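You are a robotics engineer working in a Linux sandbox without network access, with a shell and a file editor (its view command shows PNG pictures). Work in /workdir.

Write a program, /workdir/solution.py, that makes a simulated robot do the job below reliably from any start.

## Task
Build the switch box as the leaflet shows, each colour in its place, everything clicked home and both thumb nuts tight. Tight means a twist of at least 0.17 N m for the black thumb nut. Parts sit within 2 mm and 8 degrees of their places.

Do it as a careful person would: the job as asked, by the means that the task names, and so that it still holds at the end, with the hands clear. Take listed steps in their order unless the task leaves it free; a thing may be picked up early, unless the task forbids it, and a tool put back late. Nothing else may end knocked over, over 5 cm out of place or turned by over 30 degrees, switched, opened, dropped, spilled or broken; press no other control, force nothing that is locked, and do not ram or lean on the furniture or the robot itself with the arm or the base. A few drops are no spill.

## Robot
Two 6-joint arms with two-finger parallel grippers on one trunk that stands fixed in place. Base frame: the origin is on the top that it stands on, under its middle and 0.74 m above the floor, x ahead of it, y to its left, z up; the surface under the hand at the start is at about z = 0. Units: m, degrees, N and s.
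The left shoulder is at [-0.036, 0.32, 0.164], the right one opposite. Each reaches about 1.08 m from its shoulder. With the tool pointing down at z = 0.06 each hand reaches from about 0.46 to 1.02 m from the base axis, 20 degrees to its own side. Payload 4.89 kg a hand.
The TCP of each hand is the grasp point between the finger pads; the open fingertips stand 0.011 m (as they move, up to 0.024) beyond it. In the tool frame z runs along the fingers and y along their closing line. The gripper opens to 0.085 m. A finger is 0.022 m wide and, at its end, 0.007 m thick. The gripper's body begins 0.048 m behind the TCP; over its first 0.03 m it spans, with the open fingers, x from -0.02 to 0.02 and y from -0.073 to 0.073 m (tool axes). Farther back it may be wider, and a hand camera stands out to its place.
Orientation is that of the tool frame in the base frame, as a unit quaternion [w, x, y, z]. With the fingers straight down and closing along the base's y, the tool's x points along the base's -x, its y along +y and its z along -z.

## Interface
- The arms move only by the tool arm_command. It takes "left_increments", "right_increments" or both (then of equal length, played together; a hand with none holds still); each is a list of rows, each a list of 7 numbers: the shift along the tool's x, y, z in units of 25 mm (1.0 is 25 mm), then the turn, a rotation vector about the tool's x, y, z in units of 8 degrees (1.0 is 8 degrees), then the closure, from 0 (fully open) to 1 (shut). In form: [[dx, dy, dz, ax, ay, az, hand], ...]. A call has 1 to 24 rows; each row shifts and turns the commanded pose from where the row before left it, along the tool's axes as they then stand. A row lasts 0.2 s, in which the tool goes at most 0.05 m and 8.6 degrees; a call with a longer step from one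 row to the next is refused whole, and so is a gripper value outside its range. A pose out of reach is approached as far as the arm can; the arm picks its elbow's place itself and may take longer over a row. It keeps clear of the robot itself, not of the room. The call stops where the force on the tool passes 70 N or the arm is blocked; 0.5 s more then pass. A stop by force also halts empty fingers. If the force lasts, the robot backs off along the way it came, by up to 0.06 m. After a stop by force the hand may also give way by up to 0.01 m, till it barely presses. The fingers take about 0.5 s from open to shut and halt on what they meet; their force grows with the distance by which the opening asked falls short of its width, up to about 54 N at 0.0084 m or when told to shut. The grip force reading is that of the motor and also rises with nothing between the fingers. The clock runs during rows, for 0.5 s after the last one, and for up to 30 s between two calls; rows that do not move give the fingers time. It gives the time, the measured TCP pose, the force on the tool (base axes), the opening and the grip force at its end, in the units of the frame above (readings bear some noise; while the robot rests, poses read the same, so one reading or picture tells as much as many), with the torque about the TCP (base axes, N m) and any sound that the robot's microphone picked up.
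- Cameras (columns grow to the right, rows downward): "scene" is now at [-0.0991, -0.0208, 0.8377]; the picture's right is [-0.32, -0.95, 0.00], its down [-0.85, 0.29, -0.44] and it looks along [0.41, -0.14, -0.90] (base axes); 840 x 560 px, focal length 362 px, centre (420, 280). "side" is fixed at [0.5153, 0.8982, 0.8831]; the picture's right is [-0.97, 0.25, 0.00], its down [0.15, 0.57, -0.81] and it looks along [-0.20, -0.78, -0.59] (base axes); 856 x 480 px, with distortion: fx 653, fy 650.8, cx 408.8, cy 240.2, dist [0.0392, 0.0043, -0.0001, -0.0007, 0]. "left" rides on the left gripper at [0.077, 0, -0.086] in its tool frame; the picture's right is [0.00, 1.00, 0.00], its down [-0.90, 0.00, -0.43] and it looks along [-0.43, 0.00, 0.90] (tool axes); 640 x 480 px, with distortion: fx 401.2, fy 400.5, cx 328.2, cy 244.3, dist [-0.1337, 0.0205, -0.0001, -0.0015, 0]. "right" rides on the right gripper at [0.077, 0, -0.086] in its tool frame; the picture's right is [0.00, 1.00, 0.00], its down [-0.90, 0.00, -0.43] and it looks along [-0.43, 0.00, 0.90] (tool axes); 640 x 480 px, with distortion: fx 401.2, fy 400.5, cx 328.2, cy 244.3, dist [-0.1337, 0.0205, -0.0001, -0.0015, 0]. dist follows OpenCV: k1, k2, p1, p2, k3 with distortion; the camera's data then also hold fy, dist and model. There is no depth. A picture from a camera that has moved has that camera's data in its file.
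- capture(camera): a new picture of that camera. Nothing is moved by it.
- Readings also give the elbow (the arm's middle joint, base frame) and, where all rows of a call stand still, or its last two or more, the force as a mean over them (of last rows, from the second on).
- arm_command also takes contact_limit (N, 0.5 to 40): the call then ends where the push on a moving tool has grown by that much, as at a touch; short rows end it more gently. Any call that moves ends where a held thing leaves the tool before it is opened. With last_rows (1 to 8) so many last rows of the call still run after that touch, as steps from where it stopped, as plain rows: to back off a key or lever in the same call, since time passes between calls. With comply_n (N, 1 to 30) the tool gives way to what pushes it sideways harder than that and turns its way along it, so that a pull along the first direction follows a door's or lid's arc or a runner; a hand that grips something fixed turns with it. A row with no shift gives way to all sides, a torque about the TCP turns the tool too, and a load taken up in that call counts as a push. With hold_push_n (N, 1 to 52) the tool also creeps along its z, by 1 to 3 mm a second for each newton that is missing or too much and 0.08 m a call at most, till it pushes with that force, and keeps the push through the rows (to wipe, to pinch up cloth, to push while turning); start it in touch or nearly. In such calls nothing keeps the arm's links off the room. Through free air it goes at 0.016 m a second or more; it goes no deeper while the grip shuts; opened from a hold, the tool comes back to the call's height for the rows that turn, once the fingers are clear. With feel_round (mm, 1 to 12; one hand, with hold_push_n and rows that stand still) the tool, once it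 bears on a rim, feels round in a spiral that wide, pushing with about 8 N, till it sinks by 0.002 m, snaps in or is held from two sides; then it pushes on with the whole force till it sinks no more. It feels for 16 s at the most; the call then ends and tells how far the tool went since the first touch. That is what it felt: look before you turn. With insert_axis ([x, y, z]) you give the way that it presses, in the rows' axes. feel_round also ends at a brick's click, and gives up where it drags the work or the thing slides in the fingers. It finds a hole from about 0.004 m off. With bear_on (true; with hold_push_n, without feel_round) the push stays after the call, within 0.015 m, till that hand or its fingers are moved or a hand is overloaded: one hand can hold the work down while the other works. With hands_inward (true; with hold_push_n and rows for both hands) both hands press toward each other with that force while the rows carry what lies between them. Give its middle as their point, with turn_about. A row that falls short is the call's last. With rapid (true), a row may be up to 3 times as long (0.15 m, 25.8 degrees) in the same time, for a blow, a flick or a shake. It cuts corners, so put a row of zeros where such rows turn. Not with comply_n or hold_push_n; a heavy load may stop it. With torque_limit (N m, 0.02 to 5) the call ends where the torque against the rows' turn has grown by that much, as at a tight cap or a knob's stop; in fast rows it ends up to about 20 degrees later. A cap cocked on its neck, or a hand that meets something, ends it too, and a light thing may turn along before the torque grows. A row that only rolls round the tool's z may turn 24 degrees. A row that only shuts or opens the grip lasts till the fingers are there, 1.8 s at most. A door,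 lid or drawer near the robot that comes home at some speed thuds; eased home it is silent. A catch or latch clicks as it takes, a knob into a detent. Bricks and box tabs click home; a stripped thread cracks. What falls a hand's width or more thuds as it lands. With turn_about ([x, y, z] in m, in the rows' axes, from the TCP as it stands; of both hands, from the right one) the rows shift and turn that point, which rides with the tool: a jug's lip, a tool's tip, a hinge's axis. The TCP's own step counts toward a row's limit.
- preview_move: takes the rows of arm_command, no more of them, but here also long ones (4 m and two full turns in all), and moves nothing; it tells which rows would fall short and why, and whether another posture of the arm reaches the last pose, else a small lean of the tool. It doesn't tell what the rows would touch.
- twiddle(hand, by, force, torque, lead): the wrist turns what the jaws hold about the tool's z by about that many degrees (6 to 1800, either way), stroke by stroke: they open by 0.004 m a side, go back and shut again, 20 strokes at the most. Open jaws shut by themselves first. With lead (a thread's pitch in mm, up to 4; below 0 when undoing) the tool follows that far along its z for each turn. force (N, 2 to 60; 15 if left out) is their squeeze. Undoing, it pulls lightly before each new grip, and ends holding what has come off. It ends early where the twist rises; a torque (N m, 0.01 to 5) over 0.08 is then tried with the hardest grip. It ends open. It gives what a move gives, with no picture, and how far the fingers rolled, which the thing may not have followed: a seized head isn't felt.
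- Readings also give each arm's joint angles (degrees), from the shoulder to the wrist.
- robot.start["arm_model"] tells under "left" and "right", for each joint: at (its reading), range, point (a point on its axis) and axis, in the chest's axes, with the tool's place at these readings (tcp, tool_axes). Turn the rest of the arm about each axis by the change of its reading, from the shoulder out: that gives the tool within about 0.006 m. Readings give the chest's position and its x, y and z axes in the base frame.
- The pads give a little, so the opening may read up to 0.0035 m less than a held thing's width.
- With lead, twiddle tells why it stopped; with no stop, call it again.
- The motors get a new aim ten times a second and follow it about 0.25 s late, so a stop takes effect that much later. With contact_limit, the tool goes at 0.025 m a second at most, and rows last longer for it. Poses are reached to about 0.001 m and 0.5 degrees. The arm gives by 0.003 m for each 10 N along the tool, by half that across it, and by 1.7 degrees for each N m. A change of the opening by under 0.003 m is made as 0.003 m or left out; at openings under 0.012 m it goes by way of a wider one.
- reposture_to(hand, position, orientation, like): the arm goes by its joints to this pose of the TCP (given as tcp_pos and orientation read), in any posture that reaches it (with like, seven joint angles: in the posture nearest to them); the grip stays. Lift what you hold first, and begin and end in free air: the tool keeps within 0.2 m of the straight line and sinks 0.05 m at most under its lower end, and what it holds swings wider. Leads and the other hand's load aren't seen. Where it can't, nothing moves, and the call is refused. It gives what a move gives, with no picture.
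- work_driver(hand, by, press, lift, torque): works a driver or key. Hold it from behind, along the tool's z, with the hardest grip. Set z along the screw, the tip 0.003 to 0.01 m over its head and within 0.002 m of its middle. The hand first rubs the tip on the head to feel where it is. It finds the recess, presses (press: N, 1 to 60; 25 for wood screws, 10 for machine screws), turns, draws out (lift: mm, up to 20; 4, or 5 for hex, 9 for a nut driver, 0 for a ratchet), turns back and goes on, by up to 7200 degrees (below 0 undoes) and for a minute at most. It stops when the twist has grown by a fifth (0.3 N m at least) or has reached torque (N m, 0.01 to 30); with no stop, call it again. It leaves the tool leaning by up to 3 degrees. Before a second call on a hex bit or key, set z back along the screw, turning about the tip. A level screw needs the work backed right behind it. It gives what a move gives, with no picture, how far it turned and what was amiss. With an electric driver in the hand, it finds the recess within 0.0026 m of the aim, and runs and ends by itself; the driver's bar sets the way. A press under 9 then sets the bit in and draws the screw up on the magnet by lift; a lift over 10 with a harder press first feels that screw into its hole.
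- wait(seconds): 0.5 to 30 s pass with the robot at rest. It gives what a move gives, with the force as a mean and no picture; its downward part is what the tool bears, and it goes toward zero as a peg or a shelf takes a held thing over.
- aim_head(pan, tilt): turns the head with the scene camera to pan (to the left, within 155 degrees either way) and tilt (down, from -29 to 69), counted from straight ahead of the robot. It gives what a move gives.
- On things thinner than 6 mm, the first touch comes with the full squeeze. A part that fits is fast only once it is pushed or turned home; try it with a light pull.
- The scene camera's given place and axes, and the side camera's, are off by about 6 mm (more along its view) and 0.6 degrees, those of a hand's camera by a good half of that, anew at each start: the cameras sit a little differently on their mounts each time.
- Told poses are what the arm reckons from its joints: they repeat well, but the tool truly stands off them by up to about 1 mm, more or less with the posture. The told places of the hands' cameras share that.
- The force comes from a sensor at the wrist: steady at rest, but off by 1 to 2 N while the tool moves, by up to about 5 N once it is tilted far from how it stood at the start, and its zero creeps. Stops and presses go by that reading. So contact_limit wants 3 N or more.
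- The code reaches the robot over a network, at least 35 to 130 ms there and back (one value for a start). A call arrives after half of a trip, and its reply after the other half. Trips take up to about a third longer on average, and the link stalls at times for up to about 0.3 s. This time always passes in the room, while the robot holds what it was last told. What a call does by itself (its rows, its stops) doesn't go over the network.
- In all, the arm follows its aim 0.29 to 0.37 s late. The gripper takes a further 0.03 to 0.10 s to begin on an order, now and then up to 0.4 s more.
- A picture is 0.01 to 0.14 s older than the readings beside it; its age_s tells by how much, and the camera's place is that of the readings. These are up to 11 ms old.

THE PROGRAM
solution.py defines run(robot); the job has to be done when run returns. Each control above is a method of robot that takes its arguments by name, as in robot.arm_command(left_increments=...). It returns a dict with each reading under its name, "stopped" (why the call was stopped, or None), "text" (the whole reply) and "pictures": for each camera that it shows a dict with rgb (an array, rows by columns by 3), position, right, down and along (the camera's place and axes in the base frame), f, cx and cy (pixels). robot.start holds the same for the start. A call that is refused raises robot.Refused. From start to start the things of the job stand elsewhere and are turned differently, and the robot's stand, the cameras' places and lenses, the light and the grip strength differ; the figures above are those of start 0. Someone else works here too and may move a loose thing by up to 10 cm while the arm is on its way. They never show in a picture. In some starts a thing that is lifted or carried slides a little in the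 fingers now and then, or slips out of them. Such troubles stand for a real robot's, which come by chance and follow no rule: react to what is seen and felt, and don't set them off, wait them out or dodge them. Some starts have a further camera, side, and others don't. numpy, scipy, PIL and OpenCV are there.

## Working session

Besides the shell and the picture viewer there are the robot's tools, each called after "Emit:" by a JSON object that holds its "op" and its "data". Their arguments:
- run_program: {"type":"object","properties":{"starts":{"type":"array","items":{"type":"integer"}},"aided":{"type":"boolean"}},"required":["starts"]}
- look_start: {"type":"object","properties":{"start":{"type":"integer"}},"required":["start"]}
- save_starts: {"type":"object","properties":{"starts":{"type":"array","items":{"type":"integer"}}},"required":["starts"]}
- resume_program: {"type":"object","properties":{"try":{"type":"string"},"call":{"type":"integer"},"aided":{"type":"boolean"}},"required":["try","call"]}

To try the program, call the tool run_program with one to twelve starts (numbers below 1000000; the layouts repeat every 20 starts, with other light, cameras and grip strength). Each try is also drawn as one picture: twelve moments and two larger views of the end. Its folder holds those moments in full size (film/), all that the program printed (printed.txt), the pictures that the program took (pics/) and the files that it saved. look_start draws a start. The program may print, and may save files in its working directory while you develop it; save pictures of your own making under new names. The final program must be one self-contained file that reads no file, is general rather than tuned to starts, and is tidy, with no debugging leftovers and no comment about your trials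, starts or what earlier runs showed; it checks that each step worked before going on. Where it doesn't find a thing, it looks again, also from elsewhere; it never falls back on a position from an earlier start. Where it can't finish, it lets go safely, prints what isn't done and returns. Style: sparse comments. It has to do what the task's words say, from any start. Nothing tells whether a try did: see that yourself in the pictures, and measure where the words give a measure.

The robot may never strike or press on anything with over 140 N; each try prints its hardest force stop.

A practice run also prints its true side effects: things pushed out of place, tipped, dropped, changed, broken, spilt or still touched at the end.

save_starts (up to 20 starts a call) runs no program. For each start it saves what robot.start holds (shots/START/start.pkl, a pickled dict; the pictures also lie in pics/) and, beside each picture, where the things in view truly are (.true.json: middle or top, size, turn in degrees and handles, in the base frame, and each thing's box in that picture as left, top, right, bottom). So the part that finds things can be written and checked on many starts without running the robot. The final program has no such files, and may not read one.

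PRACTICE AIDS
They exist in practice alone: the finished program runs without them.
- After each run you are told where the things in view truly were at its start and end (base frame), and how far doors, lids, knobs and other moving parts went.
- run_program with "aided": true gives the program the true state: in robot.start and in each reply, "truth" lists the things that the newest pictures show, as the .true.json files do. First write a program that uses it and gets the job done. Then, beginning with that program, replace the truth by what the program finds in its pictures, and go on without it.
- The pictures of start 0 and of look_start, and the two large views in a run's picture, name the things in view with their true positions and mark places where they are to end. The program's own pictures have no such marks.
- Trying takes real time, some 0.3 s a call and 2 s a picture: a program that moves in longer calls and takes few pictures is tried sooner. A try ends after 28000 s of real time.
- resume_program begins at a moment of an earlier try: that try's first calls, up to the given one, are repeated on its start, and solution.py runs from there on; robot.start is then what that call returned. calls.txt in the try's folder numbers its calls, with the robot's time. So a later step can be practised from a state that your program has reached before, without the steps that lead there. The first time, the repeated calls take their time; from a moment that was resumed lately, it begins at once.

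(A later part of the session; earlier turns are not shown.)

```bash
cd /workdir && ls && wc -l src/*.py && cat src/a_core.py src/b_kin.py
```

```text
__pycache__
dev
pics
runs
shots
solution.py
src
start0
tmp
   180 src/a_core.py
   109 src/b_kin.py
   100 src/c_shapes.py
   165 src/d_view.py
   251 src/e_find.py
   310 src/f_hand.py
   238 src/g_bench.py
   252 src/h_grasp.py
   453 src/i_job.py
  2058 total
import collections
import functools
import itertools

import cv2
import numpy as np
from scipy import fft, ndimage
from scipy.spatial import ConvexHull
from scipy.spatial.transform import Rotation

X, Y, Z = np.eye(3)
MM = 0.001
DOWN = np.diag([-1.0, 1.0, -1.0])


class Trouble(Exception):
    """A step did not work; it may be tried again."""


# ---------------------------------------------------------------- geometry

def unit(v):
    v = np.asarray(v, float)
    return v / np.maximum(np.linalg.norm(v, axis=-1, keepdims=True), 1e-12)


def norm(v):
    return np.linalg.norm(v, axis=-1)


def cross(a, b):
    a, b = np.asarray(a, float), np.asarray(b, float)
    return a[..., [1, 2, 0]] * b[..., [2, 0, 1]] - a[..., [2, 0, 1]] * b[..., [1, 2, 0]]


def dot(a, b):
    return (a * b).sum(-1)


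def expm(v):
    return cv2.Rodrigues(np.asarray(v, float))[0]


def logm(R):
    return Rotation.from_matrix(R).as_rotvec()


def turn(axis, deg):
    return expm(unit(axis) * np.radians(deg))


def angle(Ra, Rb):
    return np.degrees(np.arccos(np.clip(((Ra * Rb).sum((-1, -2)) - 1) / 2, -1, 1)))


def frame(R=np.eye(3), p=(0, 0, 0)):
    T = np.zeros((*np.broadcast_shapes(np.shape(R)[:-2], np.shape(p)[:-1]), 4, 4))
    T[..., :3, :3], T[..., :3, 3], T[..., 3, 3] = R, p, 1
    return T


def inv(T):
    return np.linalg.inv(T)


def apply(T, points):
    return np.asarray(points, float) @ T[:3, :3].T + T[:3, 3]


def moved(T, shift):
    return frame(T[..., :3, :3], T[..., :3, 3] + shift)


def backed(T, by):
    return moved(T, -by * T[..., :3, 2])


def axes(y, z):
    z = unit(z)
    x = unit(cross(y, z))
    return np.stack([x, cross(z, x), z + 0 * x], -1)


def slant(a, b):
    return np.degrees(np.arccos(np.clip(dot(a, b), -1, 1)))


def heading(T):
    return np.degrees(np.arctan2(T[1, 0], T[0, 0]))


def flat(x, y, yaw, z=0.0):
    return frame(turn(Z, yaw), (x, y, z))


class Boxes:
    """Oriented boxes: centres, axes (as columns) and half sizes."""

    def __init__(self, c=(), R=(), h=()):
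        self.c = np.reshape(c, (-1, 3))
        self.R = np.reshape(R, (-1, 3, 3))
        self.h = np.reshape(h, (-1, 3))

    @staticmethod
    def spans(rows):
        """From rows of x0, x1, y0, y1, z0, z1 in millimetres."""
        r = np.reshape(rows, (-1, 3, 2)) * MM
        return Boxes(r.mean(2), np.tile(np.eye(3), (len(r), 1, 1)), abs(r[..., 1] - r[..., 0]) / 2)

    def __add__(self, other):
        return Boxes(np.r_[self.c, other.c], np.r_[self.R, other.R], np.r_[self.h, other.h])

    def __getitem__(self, which):
        return Boxes(self.c[which], self.R[which], self.h[which])

    def __len__(self):
        return len(self.c)

    def at(self, T):
        """Copies at one or more poses, pose by pose."""
        T = np.reshape(T, (-1, 4, 4))
        c = np.einsum('tij,bj->tbi', T[:, :3, :3], self.c) + T[:, None, :3, 3]
        return Boxes(c, T[:, None, :3, :3] @ self.R, np.tile(self.h, (len(T), 1)))

    def grown(self, by):
        return Boxes(self.c, self.R, self.h + by)

    def widened(self, by):
        return self.grown(by * (abs(self.R[:, 2]) < 0.9))

    def reach(self):
        return np.einsum('bij,bj->bi', abs(self.R), self.h)

    def corners(self):
        signs = np.array(list(itertools.product((-1, 1), repeat=3)))
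        return self.c[:, None] + np.einsum('bij,bkj->bki', self.R, signs * self.h[:, None])

    def distance(self, points):
        """From each point to the nearest box."""
        if not len(self):
            return np.ones(np.shape(points)[:-1])
        local = np.einsum('...bi,bij->...bj', np.asarray(points)[..., None, :] - self.c, self.R)
        over = abs(local) - self.h
        return (norm(np.maximum(over, 0)) + np.minimum(over.max(-1), 0)).min(-1)

    def hide(self, eye, points):
        """Which of the points lie behind a box, seen from the eye."""
        rays = np.reshape(points, (-1, 3)) - eye
        out = np.zeros(len(rays), bool)
        if len(rays):
            way, away = unit(rays.mean(0)), self.c - eye
            cone = np.arccos(np.clip((unit(rays) @ way).min(), -1, 1)) + np.arcsin(np.minimum(norm(self.h) / norm(away), 1))
            for k in np.flatnonzero((unit(away) @ way > np.cos(np.minimum(cone, 3))) | (norm(self.h) > norm(away))):
                slope = self.R[k].T @ rays.T + 1e-12
                middle, half = (away[k] @ self.R[k])[:, None] / slope, self.h[k][:, None] / abs(slope)
                enter = (middle - half).max(0)
                out |= (enter < (middle + half).min(0)) & (enter < 1) & (enter > 0)
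        return out.reshape(np.shape(points)[:-1])

    def gaps(self, other, cap=0.03):
        """For each box a lower bound of its distance to the others; below zero where they overlap."""
        out = np.full(len(self), cap)
        if not len(other) or not len(self):
            return out
        reach = self.reach() + cap
        other = other[((other.c + other.reach() > (self.c - reach).min(0)) & (other.c - other.reach() < (self.c + reach).max(0))).all(1)]
        near = abs(self.c[:, None] - other.c) < reach[:, None] + other.reach()
        i, j = np.nonzero(near.all(-1))
        A, B = self.R[i].transpose(0, 2, 1), other.R[j].transpose(0, 2, 1)
        mixed = cross(A[:, :, None], B[:, None]).reshape(-1, 9, 3)
        ways = np.concatenate([A, B, unit(mixed)], 1)
        gap = (abs(ways @ (self.c[i] - other.c[j])[..., None]) - abs(ways @ self.R[i]) @ self.h[i][..., None]
               - abs(ways @ other.R[j]) @ other.h[j][..., None])[..., 0]
        gap[:, 6:][norm(mixed) < 1e-3] = -1
        np.minimum.at(out, i, gap.max(1))
        return out

    def room(self, poses, others, cap=0.03):
        """The smallest gap to the others at each of the poses."""
        return self.at(poses).gaps(others, cap).reshape(-1, len(self)).min(1)


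# ---------------------------------------------------------------- arm and hand models

class Linkage:
    """Closed-form kinematics of one arm, in the posture family that it starts in."""

    def __init__(self, model, chest):
        joints = [0, 1, 3, 4, 5, 6]
        point = np.array(model['point'])[joints] + chest
        across = np.array(model['axis'])[1]
        self.limits = np.array(model['range'])[joints]
        self.base = point[0]
        self.side = np.sign(self.base[1])
        self.upper, self.fore = norm(cross(point[2:4] - point[1:3], across))
        self.offset = dot(point[4] - point[0], across)
        self.link = abs(dot(point[5] - point[4], np.array(model['axis'])[5]))
        self.tool = norm(np.array(model['tcp']) + chest - point[4] - self.link * self.side * np.array(model['axis'])[5])

    def chain(self, q):
        """Tool pose, the joints' places and the axis across the arm's plane."""
        a = np.radians(q)
        u = np.stack([np.cos(a[..., 0]), -self.side * np.sin(a[..., 0]), 0 * a[..., 0]], -1)
        n = cross(Z, u)

        def way(lean):
            return np.sin(lean)[..., None] * u + np.cos(lean)[..., None] * Z

        elbow = self.base + self.upper * way(a[..., 1])
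        wrist = elbow + self.fore * way(a[..., 1] + a[..., 2])
        e = way(a[..., 1] + a[..., 2] - a[..., 3] + np.pi / 2)
        centre = wrist + self.offset * n + self.link * e
        z = np.sin(a[..., 4:5]) * cross(n, e) - self.side * np.cos(a[..., 4:5]) * n
        x = -np.cos(a[..., 5:]) * e + self.side * np.sin(a[..., 5:]) * cross(z, e)
        return frame(np.stack([x, cross(z, x), z], -1), centre + self.tool * z), elbow, wrist, centre, n

    def forward(self, q):
        return self.chain(q)[0]

    def inverse(self, T, spare=2.0):
        """Joint angles for one or more poses; NaN where out of reach."""
        x, z = T[..., :3, 0], T[..., :3, 2]
        centre = T[..., :3, 3] - self.tool * z - self.base
        with np.errstate(invalid='ignore'):
            yaw = np.arctan2(centre[..., 1], centre[..., 0]) - np.arcsin(self.offset / norm(centre[..., :2]))
            u = np.stack([np.cos(yaw), np.sin(yaw), 0 * yaw], -1)
            n = cross(Z, u)
            e = unit(cross(z, n))
            wrist = centre - self.link * e
            out, up = dot(wrist, u), wrist[..., 2]
            bend = np.arccos((out ** 2 + up ** 2 - self.upper ** 2 - self.fore ** 2) / (2 * self.upper * self.fore))
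            lean = np.arctan2(out, up) - np.arctan2(self.fore * np.sin(bend), self.upper + self.fore * np.cos(bend))
            pitch = (lean + bend + np.pi / 2 - np.arctan2(dot(e, u), e[..., 2]) + 1.3) % (2 * np.pi) - 1.3
            roll = np.arctan2(self.side * dot(x, cross(z, e)), -dot(x, e))
            q = np.degrees(np.stack([-self.side * yaw, lean, bend, pitch, np.arccos(-self.side * dot(z, n)), roll], -1))
            good = ((q > self.limits[:, 0] + spare) & (q < self.limits[:, 1] - spare)).all(-1)
            good &= (q[..., 2] > 12) & (q[..., 2] < 157) & (abs(q[..., 4] - 90) < 72) & (dot(centre, u) > 0.04)
        return np.where(good[..., None], q, np.nan)

    def balls(self, q):
        """Spheres that cover the links; also their radii and the link of each."""
        T, elbow, wrist, centre, n = self.chain(q)
        side = n * np.sign(self.offset)
        base = self.base + 0 * n
        corner = wrist + abs(self.offset) * side
        links = [(base * [1, 1, 0] + 0.02 * Z, base * [1, 1, 0] + 0.03 * Z, 0.078, 1),
                 (base * [1, 1, 0] + 0.07 * Z, base + 0.02 * Z, 0.064, 4),
                 (base + 0.04 * side, base + 0.15 * side, 0.068, 4),
                 (base + 0.138 * side, elbow + 0.138 * side, 0.056, 12),
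                 (elbow, elbow + 0.15 * side, 0.066, 5),
                 (elbow + 0.007 * side, wrist + 0.007 * side, 0.047, 12),
                 (wrist - 0.01 * side, corner, 0.047, 5),
                 (corner, centre, 0.047, 4),
                 (centre - 0.015 * T[..., :3, 2], centre + 0.1 * T[..., :3, 2], 0.044, 5)]
        places = [a[..., None, :] + np.linspace(0, 1, k)[:, None] * (b - a)[..., None, :] for a, b, _, k in links]
        counts = [link[3] for link in links]
        return np.concatenate(places, -2), np.repeat([link[2] for link in links], counts), np.repeat(range(9), counts)


def tip(width):
    """How far the fingertips stand beyond the TCP."""
    return np.sqrt(0.05715 ** 2 - (width / 2 - 0.0057) ** 2) - 0.0326


def strut(a, b, wide, thick):
    a, b = np.array([0, *a]) * MM, np.array([0, *b]) * MM
    return Boxes((a + b) / 2, axes(cross(b - a, X), b - a), (wide * MM, thick * MM, norm(b - a) / 2))


@functools.lru_cache(256)
def gripper(width):
    """The hand in the tool frame; the first four boxes are the fingertips."""
    h, t, s = width / 2 / MM, tip(width) / MM, width / 0.085
    out = Boxes.spans([[-11, 11, k * h, k * (h + 7), t - 38, t] for k in (-1, 1)]
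                      + [[-8.5, 8.5, k * (h + 7), k * (h + 13.5), t - 44, t - 6] for k in (-1, 1)]
                      + [[-13.5, 13.5, k * (h + 1), k * (h + 26 + 5 * s), t - 60, t - 45] for k in (-1, 1)])
    for k in (-1, 1):
        out += strut((k * (h + 23 + 6 * s), t - 50), (k * (62 + 5 * s), -73 - 25 * s), 14, 7.5)
        out += strut((k * (h + 7), t - 52), (k * 13, -88), 19.5, 6)
    return out + Boxes.spans([[-20, 20, -30, 30, -62, -48], [-30, 30, -44, 44, -105, -62], [-38, 38, -38, 38, -150, -95],
                              [-56, -35, -18, 18, -127, -83], [36, 99, -19, 19, -122, -82]])


MOUNT = frame(turn(Y, -25.5) @ turn(Z, 90), (0.0769, 0, -0.0858))
TABLE = Boxes.spans([-100, 800, -1500, 1500, -100, 0])
BLANKET = TABLE.grown(0.025)
MAST = (Boxes.spans([[-50, 50, -30, 30, 0, 45], [-30, 30, -50, 50, 0, 45], [-40, 40, -40, 40, 0, 75],
                     [-135, 70, -33, 33, 68, 104], [-200, -50, -70, 70, 760, 900]])
        + Boxes((-0.085, 0, 0.45), turn(Y, -11.5), (0.028, 0.025, 0.37)))
```

```bash
cd /workdir && cat src/h_grasp.py
```

```text
# ---------------------------------------------------------------- choosing grips

# For setting each kind in: the closing line, the width there, the height of the fingertips on the thing, how far
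# above its seat it meets the rim and how far above it the fingers have to let go (mm).
Fit = collections.namedtuple('Fit', 'across width tips entry stop')
FITS = {'fuse': Fit(X, 4.9, 6.8, 6.4, 0), 'relay': Fit(Y, 15, 12.5, 7.3, 0), 'cover': Fit(Y, 56, 36, 13.2, 0),
        'nut': Fit(Y, 24.7, 7, 10.8, 4), 'meter': Fit(Y, 28.9, -2.5, 17.3, 3.5), 'rocker': Fit(Y, 20.9, -4, 14, 5),
        'lamp': Fit(Y, 10.7, 3.2, 17.1, 0)}
Pick = collections.namedtuple('Pick', 'hand grip width opening')


def spins(thing, step=90):
    """The turns that leave a thing as it is."""
    return [frame(turn(Z, a)) for a in (range(0, 360, step) if thing.round else [0])]


def final_grips(thing, step=90):
    """Poses of a thing in the tool frame from which it can be set in."""
    way = FITS[thing.kind]
    tools = [frame(axes(k * way.across, -Z), (way.tips * MM + tip(way.width * MM)) * Z) for k in ((1,) if thing.round else (1, -1))]
    return [inv(spin @ tool) for spin in spins(thing, step) for tool in tools]


def squared(thing, T, line):
    """The same pose of a round thing, with its y axis as near to the line as can be."""
    return frame(axes(line + 1e-6 * T[:3, 1], T[:3, 2]), T[:3, 3]) if thing.round else T


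def centred(thing, grip):
    """A grip as flat pads force it: square to the closing line and in its middle."""
    grip = squared(thing, grip, Y)
    line = grip[:3, np.argmax(abs(grip[1, :3]))]
    R = expm(cross(line * np.sign(line[1]), Y)) @ grip[:3, :3]
    return frame(R, apply(grip, thing.shape.middle) * [1, 0, 1] - R @ thing.shape.middle)


def pinch(thing, R, tips):
    """Width and bearing area for pads with axes R whose ends lie at tips, all in the thing's frame."""
    k = int(abs(R[1, 1]) > abs(R[0, 1]))
    boxes = thing.shape.boxes
    boxes = boxes[boxes.h.min(1) > 0.0006]
    pitch, low, high = thing.shape.radius / 40, thing.shape.points.min(0), thing.shape.points.max(0)
    u, z = np.meshgrid(np.arange(low[1 - k], high[1 - k], pitch), np.arange(low[2], high[2], pitch))
    u, z = u.reshape(-1, 1), z.reshape(-1, 1)
    half = np.sqrt(np.maximum(boxes.h[:, k] ** 2 - thing.round * u ** 2, 0))
    thick = 2 * (half * (abs(u - boxes.c[:, 1 - k]) < boxes.h[:, 1 - k]) * (abs(z - boxes.c[:, 2]) < boxes.h[:, 2])).max(1)
    points = (u * np.eye(3)[1 - k] + z * Z)[thick > 0] @ R
    thick, tips = thick[thick > 0], tips @ R
    inside = np.minimum(0.011 - abs(points[:, 0] - tips[:, :1]), tips[:, 2:] - points[:, 2])
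    width = (thick * (inside > -0.001)).max(1)
    return width.round(4), ((inside > 0.0003) & (thick > width[:, None] - 0.0003)).sum(1) * pitch ** 2


def room_between(thing, grips, width, final):
    """Room between the hands while one takes the thing from the other, for each grip of the giver."""
    span = FITS[thing.kind].width * MM
    taker = (gripper(span) + gripper(span + 0.01)).at([backed(inv(final), by) for by in (0, 0.03, 0.06)])
    return (gripper(width) + gripper(width + 0.01)).room(inv(grips), taker, 0.003)


class Planner(Bench):
    """Which hand takes a thing, how, and where the hands meet."""

    def reachable(self, hand, T, body, room):
        """Whether the arm can come to T along the tool's axis, whatever the other arm has to do for it."""
        q = hand.linkage.inverse(np.array([T, backed(T, 0.05)]))
        return bool(np.isfinite(q).all() and self.arm_gap(hand, q, body, room).min() > -0.004
                    and any(self.mutual_gap(hand, q, body, still, gripper(0.05)).min() > -0.005 for still in PARKED[::4]))

    def seat_pose(self, hand, thing, grip):
        """The tool pose that brings a thing in this grip home, or None."""
        way, room = FITS[thing.kind], self.obstacles(thing)
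        body = gripper(way.width * MM) + gripper(way.width * MM + 0.004)
        T = self.home(thing) @ np.array(spins(thing, 30 if thing.kind == 'nut' else 90)) @ inv(grip)
        gaps = (gripper(way.width * MM + 0.004)[:6] + body.grown(-0.003)).room(moved(T, (way.stop + 1) * MM * Z), room, 0.003)
        q = hand.linkage.inverse(T)
        costs = effort(q, hand.joints) + (thing.kind == 'nut') * 2 * abs(q[:, 5]) - 1e5 * gaps
        for k in np.argsort(costs)[:np.isfinite(costs).sum()]:
            if gaps[k] > -0.001 and all(self.reachable(hand, moved(T[k], up * Z), body, room) for up in (0, 0.04)):
                return T[k]
        return None

    def suits(self, hand, thing):
        """Whether the thing can be set in as this hand holds it."""
        way, tool = FITS[thing.kind], inv(thing.grip)
        ends = apply(tool, [(k * 0.011, 0, tip(way.width * MM)) for k in (-1, 1)]) / MM
        return (slant(tool[:3, 2], -Z) < 15 and abs(hand.width / MM - way.width) < 3.6 and abs(tool[:3, 1] @ way.across) > 0.98
                and -5 < ends[:, 2].min() - way.tips < 3.5 and self.seat_pose(hand, thing, thing.grip) is not None)

    def choose(self, thing, grips, widths, scores):
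        """Of these grips those that a hand can take where the thing lies, the best first."""
        room, scores = self.obstacles(thing), scores + 0.15 * self.setbacks * self.random.normal(size=len(scores))
        solid, T = room.widened(0.001) + TABLE, thing.T @ inv(grips)
        options = []
        for width in set(widths):
            which = np.flatnonzero(widths == width)
            for spare, bonus in ((0.025 if width > 0.05 else 0.011, 0), (0.005, -0.5)):
                body = gripper(width) + gripper(min(width + spare, 0.085))
                gaps = np.minimum(body.room(T[which], solid, 0.001), body.room(backed(T[which], 0.02), solid, 0.001))
                near = body.room(T[which], room, 0.006)
                for hand in self.hands:
                    q = hand.linkage.inverse(T[which])
                    costs = effort(q, hand.joints) / 400 + 3 * np.maximum(0.35 - norm(T[which, :2, 3] - hand.linkage.base[:2]), 0)
                    options += [(scores[k] + bonus + 30 * n - cost, Pick(hand, grips[k], width, min(width + spare, 0.085)))
                                for k, gap, n, cost in zip(which, gaps, near, costs) if gap > 0.0002 and np.isfinite(cost)]
                which = which[gaps <= 0.0002]
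                if not len(which):
                    break
        failed = collections.Counter()
        for _, pick in sorted(options, key=lambda option: -option[0]):
            key = pick.hand, pick.grip[:3, :3].round(2).tobytes()
            if failed[key] < 3 and self.reachable(pick.hand, thing.T @ inv(pick.grip), gripper(pick.opening), room):
                yield pick
            failed[key] += 1

    def side_grips(self, thing, tilt):
        """Grips from above for a thing as it lies, tilted so far about the closing line; with their widths and areas."""
        T = thing.T
        up, lowest = T[2, :3], apply(T, thing.shape.points)[:, 2].min()
        out = []
        for line, lean in itertools.product((X, Y), {tilt, -tilt}):
            if abs(line @ up) < 0.6:
                R = turn(line, lean) @ axes(cross(up, line), line)[:, [1, 2, 0]]
                R = R if R[:, 2] @ up < 0 else R * [-1, 1, -1]
                offsets = np.arange(-1, 1, 0.04) * (thing.shape.radius + 0.006)
                tips = thing.shape.middle + offsets[:, None] * R[:, 0]
                spare = apply(T, tips)[:, 2] - lowest - 0.0004 - abs(up @ R) @ (0.011, 0.0075 + thing.shape.size @ line / 2, 0)
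                backs = np.array([0, 1, 2.5, 5, 8, 12, 16]) * MM * max(1, thing.shape.radius / 0.04)
                tips = (tips + (spare / -(up @ R[:, 2]) - backs[:, None])[..., None] * R[:, 2]).reshape(-1, 3)
                width, area = pinch(thing, R, tips)
                depth = tips @ R[:, 2] - (thing.shape.points @ R[:, 2]).min()
                good = (area > 7e-6) & (width < 0.07) & (depth < 0.036)
                tools = frame(R, tips[good] - tip(width[good])[:, None] * R[:, 2])
                out += [(inv(tools @ frame(turn(Z, roll))), width[good], area[good]) for roll in (0, 180)]
        return [np.concatenate(column) for column in zip(*out)] if out else (np.zeros((0, 4, 4)), np.zeros(0), np.zeros(0))

    def plan(self, thing, steepest=30):
        """A pick that leads to the seat at once or by way of the other hand."""
        if thing.round:
            thing.T = squared(thing, thing.T, cross(Z, thing.T[:3, 2]))
        if thing.T[2, 2] > 0.75:
            depths = (0.0035, 0) if thing.kind in ('fuse', 'relay') else (0,)
            finals = np.array([moved(grip, -depth * Z) for grip in final_grips(thing, 15) for depth in depths])
            scores = -abs((thing.T @ inv(finals))[:, 2, 1]) - 200 * finals[:, 2, 3]
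            for pick in self.choose(thing, finals, np.full(len(finals), FITS[thing.kind].width * MM), scores):
                if self.seat_pose(pick.hand, thing, pick.grip) is not None:
                    return pick
        for tilt in range(0, steepest + 1, 15) if thing is not self.cover else ():
            grips, widths, areas = self.side_grips(thing, tilt)
            gaps = np.full(len(grips), -1.0)
            for width, final in itertools.product(set(widths), final_grips(thing)):
                gaps[widths == width] = np.maximum(gaps[widths == width], room_between(thing, grips[widths == width], width, final))
            good = gaps > 0.0012
            for pick in itertools.islice(self.choose(thing, grips[good], widths[good], (np.log(areas) + 150 * gaps)[good]), 9):
                if self.meeting(pick.hand, thing, pick.grip, pick.width):
                    return pick
        return None

    def any_pick(self, thing):
        """The best pick there is: failing a planned one, a firm one for moving the thing elsewhere."""
        if pick := self.plan(thing):
            return pick
        for tilt in (0, 15, 30, 45):
            grips, widths, areas = self.side_grips(thing, tilt)
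            for pick in self.choose(thing, grips, widths, np.log(areas) - 30 * abs(grips[:, 0] @ [*thing.shape.middle, 1])):
                return pick
        return None

    def meeting(self, giver, thing, grip, width, least=0.0011):
        """Where the other hand can take over: the giver's pose and the taker's grip, or None."""
        taker, room = giver.other, self.obstacles(thing)
        held, empty = gripper(width + 0.01), gripper(FITS[thing.kind].width * MM + 0.012)
        options = []
        for final in final_grips(thing):
            gap = room_between(thing, grip[None], width, final)[0]
            if gap > least and self.seat_pose(taker, thing, final) is not None:
                relative = grip @ inv(final)
                toward = -giver.linkage.side * Y + self.random.normal(size=(2000, 3)) * [0.5, 0, 0.2]
                R = axes(self.random.normal(size=toward.shape), toward) @ axes(X + 0.37 * Y, Z - relative[:3, 2] + 1e-3 * Y).T
                places = self.random.uniform((0.18, -0.25, 0.09), (0.42, 0.25, 0.3), toward.shape)
                T = frame(R, places - R @ grip[:3, 3])
                mine, theirs, back = giver.linkage.inverse(T), taker.linkage.inverse(T @ relative), taker.linkage.inverse(backed(T @ relative, 0.06))
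                costs = (effort(mine, giver.joints) + effort(back, taker.joints) + 0 * theirs[:, 0] + 1000 * places[:, 2] - 3e4 * gap
                         + 200 * np.maximum(T[:, 2, 2], (T @ relative)[:, 2, 2]) + 150 * over(self.chassis, places, 0.04))
                options += [(costs[k], T[k], final, mine[k], np.array([theirs[k], back[k]])) for k in np.flatnonzero(np.isfinite(costs))]
        options.sort(key=lambda option: option[0])
        for first in range(0, min(len(options), 480), 40):
            some = options[first:first + 40]
            for (_, T, final, mine, theirs), gap in zip(some, self.free(giver, np.array([option[3] for option in some]), held, room)):
                if gap > 0 and self.free(taker, theirs, empty, room).min() > 0 and self.mutual_gap(taker, theirs, empty, mine, held, False).min() > 0:
                    return T, final
        return None

    def handy_at(self, thing, T):
        """Whether a thing could be picked straight from above if it lay at T."""
        before, thing.T = thing.T, T
        pick, thing.T = self.plan(thing, 0), before
        return pick is not None

    def resting_places(self, hand, thing):
        """Tool poses that stand the held thing on a clear spot of the mat, in one of its steady stances if that can be."""
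        room, body = self.obstacles(), gripper(min(hand.width + 0.012, 0.085))
        spots = self.mat.points[ndimage.binary_erosion(self.mat.clear > 0.4, np.ones((9, 9)))]
        spots = spots[self.random.integers(len(spots), size=500)]
        spots = spots[np.argsort(norm(spots - (0.32, 0, 0)) - 4 * np.minimum(room.distance(spots) - thing.shape.radius, 0.05))[:20]]
        ups = [stance[2] for stance, _, _ in thing.stances] or [Z]
        ups += [turn(Z, a) @ up for up in ups * thing.round for a in (90, 180, 270)]
        for up in [up for up in ups if slant(up, -thing.grip[2, :3]) < 55] + [thing.T[2, :3]]:
            for x, y, _ in spots:
                stance = axes(X + 0.37 * Y + 0.2 * Z, up).T
                T = np.array([thing.resting(turn(Z, yaw) @ stance, x, y, 0) for yaw in range(0, 360, 30)]) @ inv(thing.grip)
                sunk = max(-body.room(T[0], TABLE)[0], 0)
                T = moved(T, sunk * Z)
                costs = effort(hand.linkage.inverse(T), hand.joints) + np.where(hand.body().room(T, room) > 0.008, 0, np.nan)
                if sunk < 0.004:
                    yield from itertools.islice((T[k] for k in np.argsort(costs)[:np.isfinite(costs).sum()] if self.reachable(hand, T[k], body, room)), 1)

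    def shifts(self, thing, along):
        """Where a thing might be slid to, the best way first."""
        room, boxes = self.obstacles(thing) + MAST, thing.shape.boxes
        core = boxes[boxes.h.min(1) > 0.0009].grown(-0.0009)
        shifts = (RING[:-1] @ along.T * np.array([0.025, 0.05, 0.075])[:, None, None]).reshape(-1, 3)
        gaps = core.room(moved(thing.T, shifts * np.linspace(0.15, 1, 8)[:, None, None] + 0.001 * Z), room).reshape(8, -1).min(0)
        ends = thing.centre + shifts
        space = np.minimum(room[room.c[:, 2] + room.reach()[:, 2] > thing.centre[2]].distance(ends), 0.06)
        costs = 0.3 * norm(shifts) - space + np.maximum(0.16 - norm(ends[:, :2]), 0) + 30 * np.maximum(-gaps, 0)
        order = np.argsort(costs + 0.005 * len(thing.misses) * self.random.normal(size=len(costs)))
        handy = sorted(order[:6], key=lambda k: gaps[k] < 0 or not self.handy_at(thing, moved(thing.T, shifts[k])))
        return shifts[[*handy, *order[6:]]]

    def drags(self, thing):
        """Ways to slide a thing into the open with shut fingertips, on top of it or behind it: hand, pose, shift and which of the two."""
        room, points = self.obstacles(thing), apply(thing.T, thing.shape.points)
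        along = min(self.stands(), key=lambda stand: norm(stand.centre - thing.centre)).T[:3, :3]
        manners = (False, True) if len(thing.misses) % 2 else (True, False)
        for shift, on_top, tilt in itertools.product(self.shifts(thing, along), manners, (0, 20, -20, 40, -40)):
            spot = np.r_[thing.centre[:2], points[:, 2].max()]
            if not on_top:
                spot -= unit(shift) * (((thing.centre - points) @ unit(shift)).max() + 0.014)
                spot[2] = max(floor(self.stands(), spot, 0.012) + 0.003, thing.centre[2] - 0.002)
                if tilt or spot[2] > points[:, 2].max():
                    continue
            R = np.array([along @ turn(Z, yaw) @ DOWN @ turn(Y, tilt) for yaw in range(0, 360, 30)])
            asides = 0.003 * RING[::-3] @ along.T
            T = moved(frame(R, spot - R @ (-0.01 * np.sign(tilt), 0, tip(0))), asides[:, None]).reshape(-1, 4, 4)
            gaps = gripper(0).room(moved(T[:, None], np.linspace(0, 1, 7)[:, None] * shift - 0.001 * Z), room, 0.01).reshape(len(T), -1).min(1)
            order = np.argsort(2 * norm(asides).repeat(len(R)) - gaps)
            for k, hand in itertools.product(order[gaps[order] > 0.0005][:8], self.hands):
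                if all(self.reachable(hand, pose, gripper(0), room) for pose in (T[k], moved(T[k], shift))):
                    yield hand, T[k], shift, on_top
```

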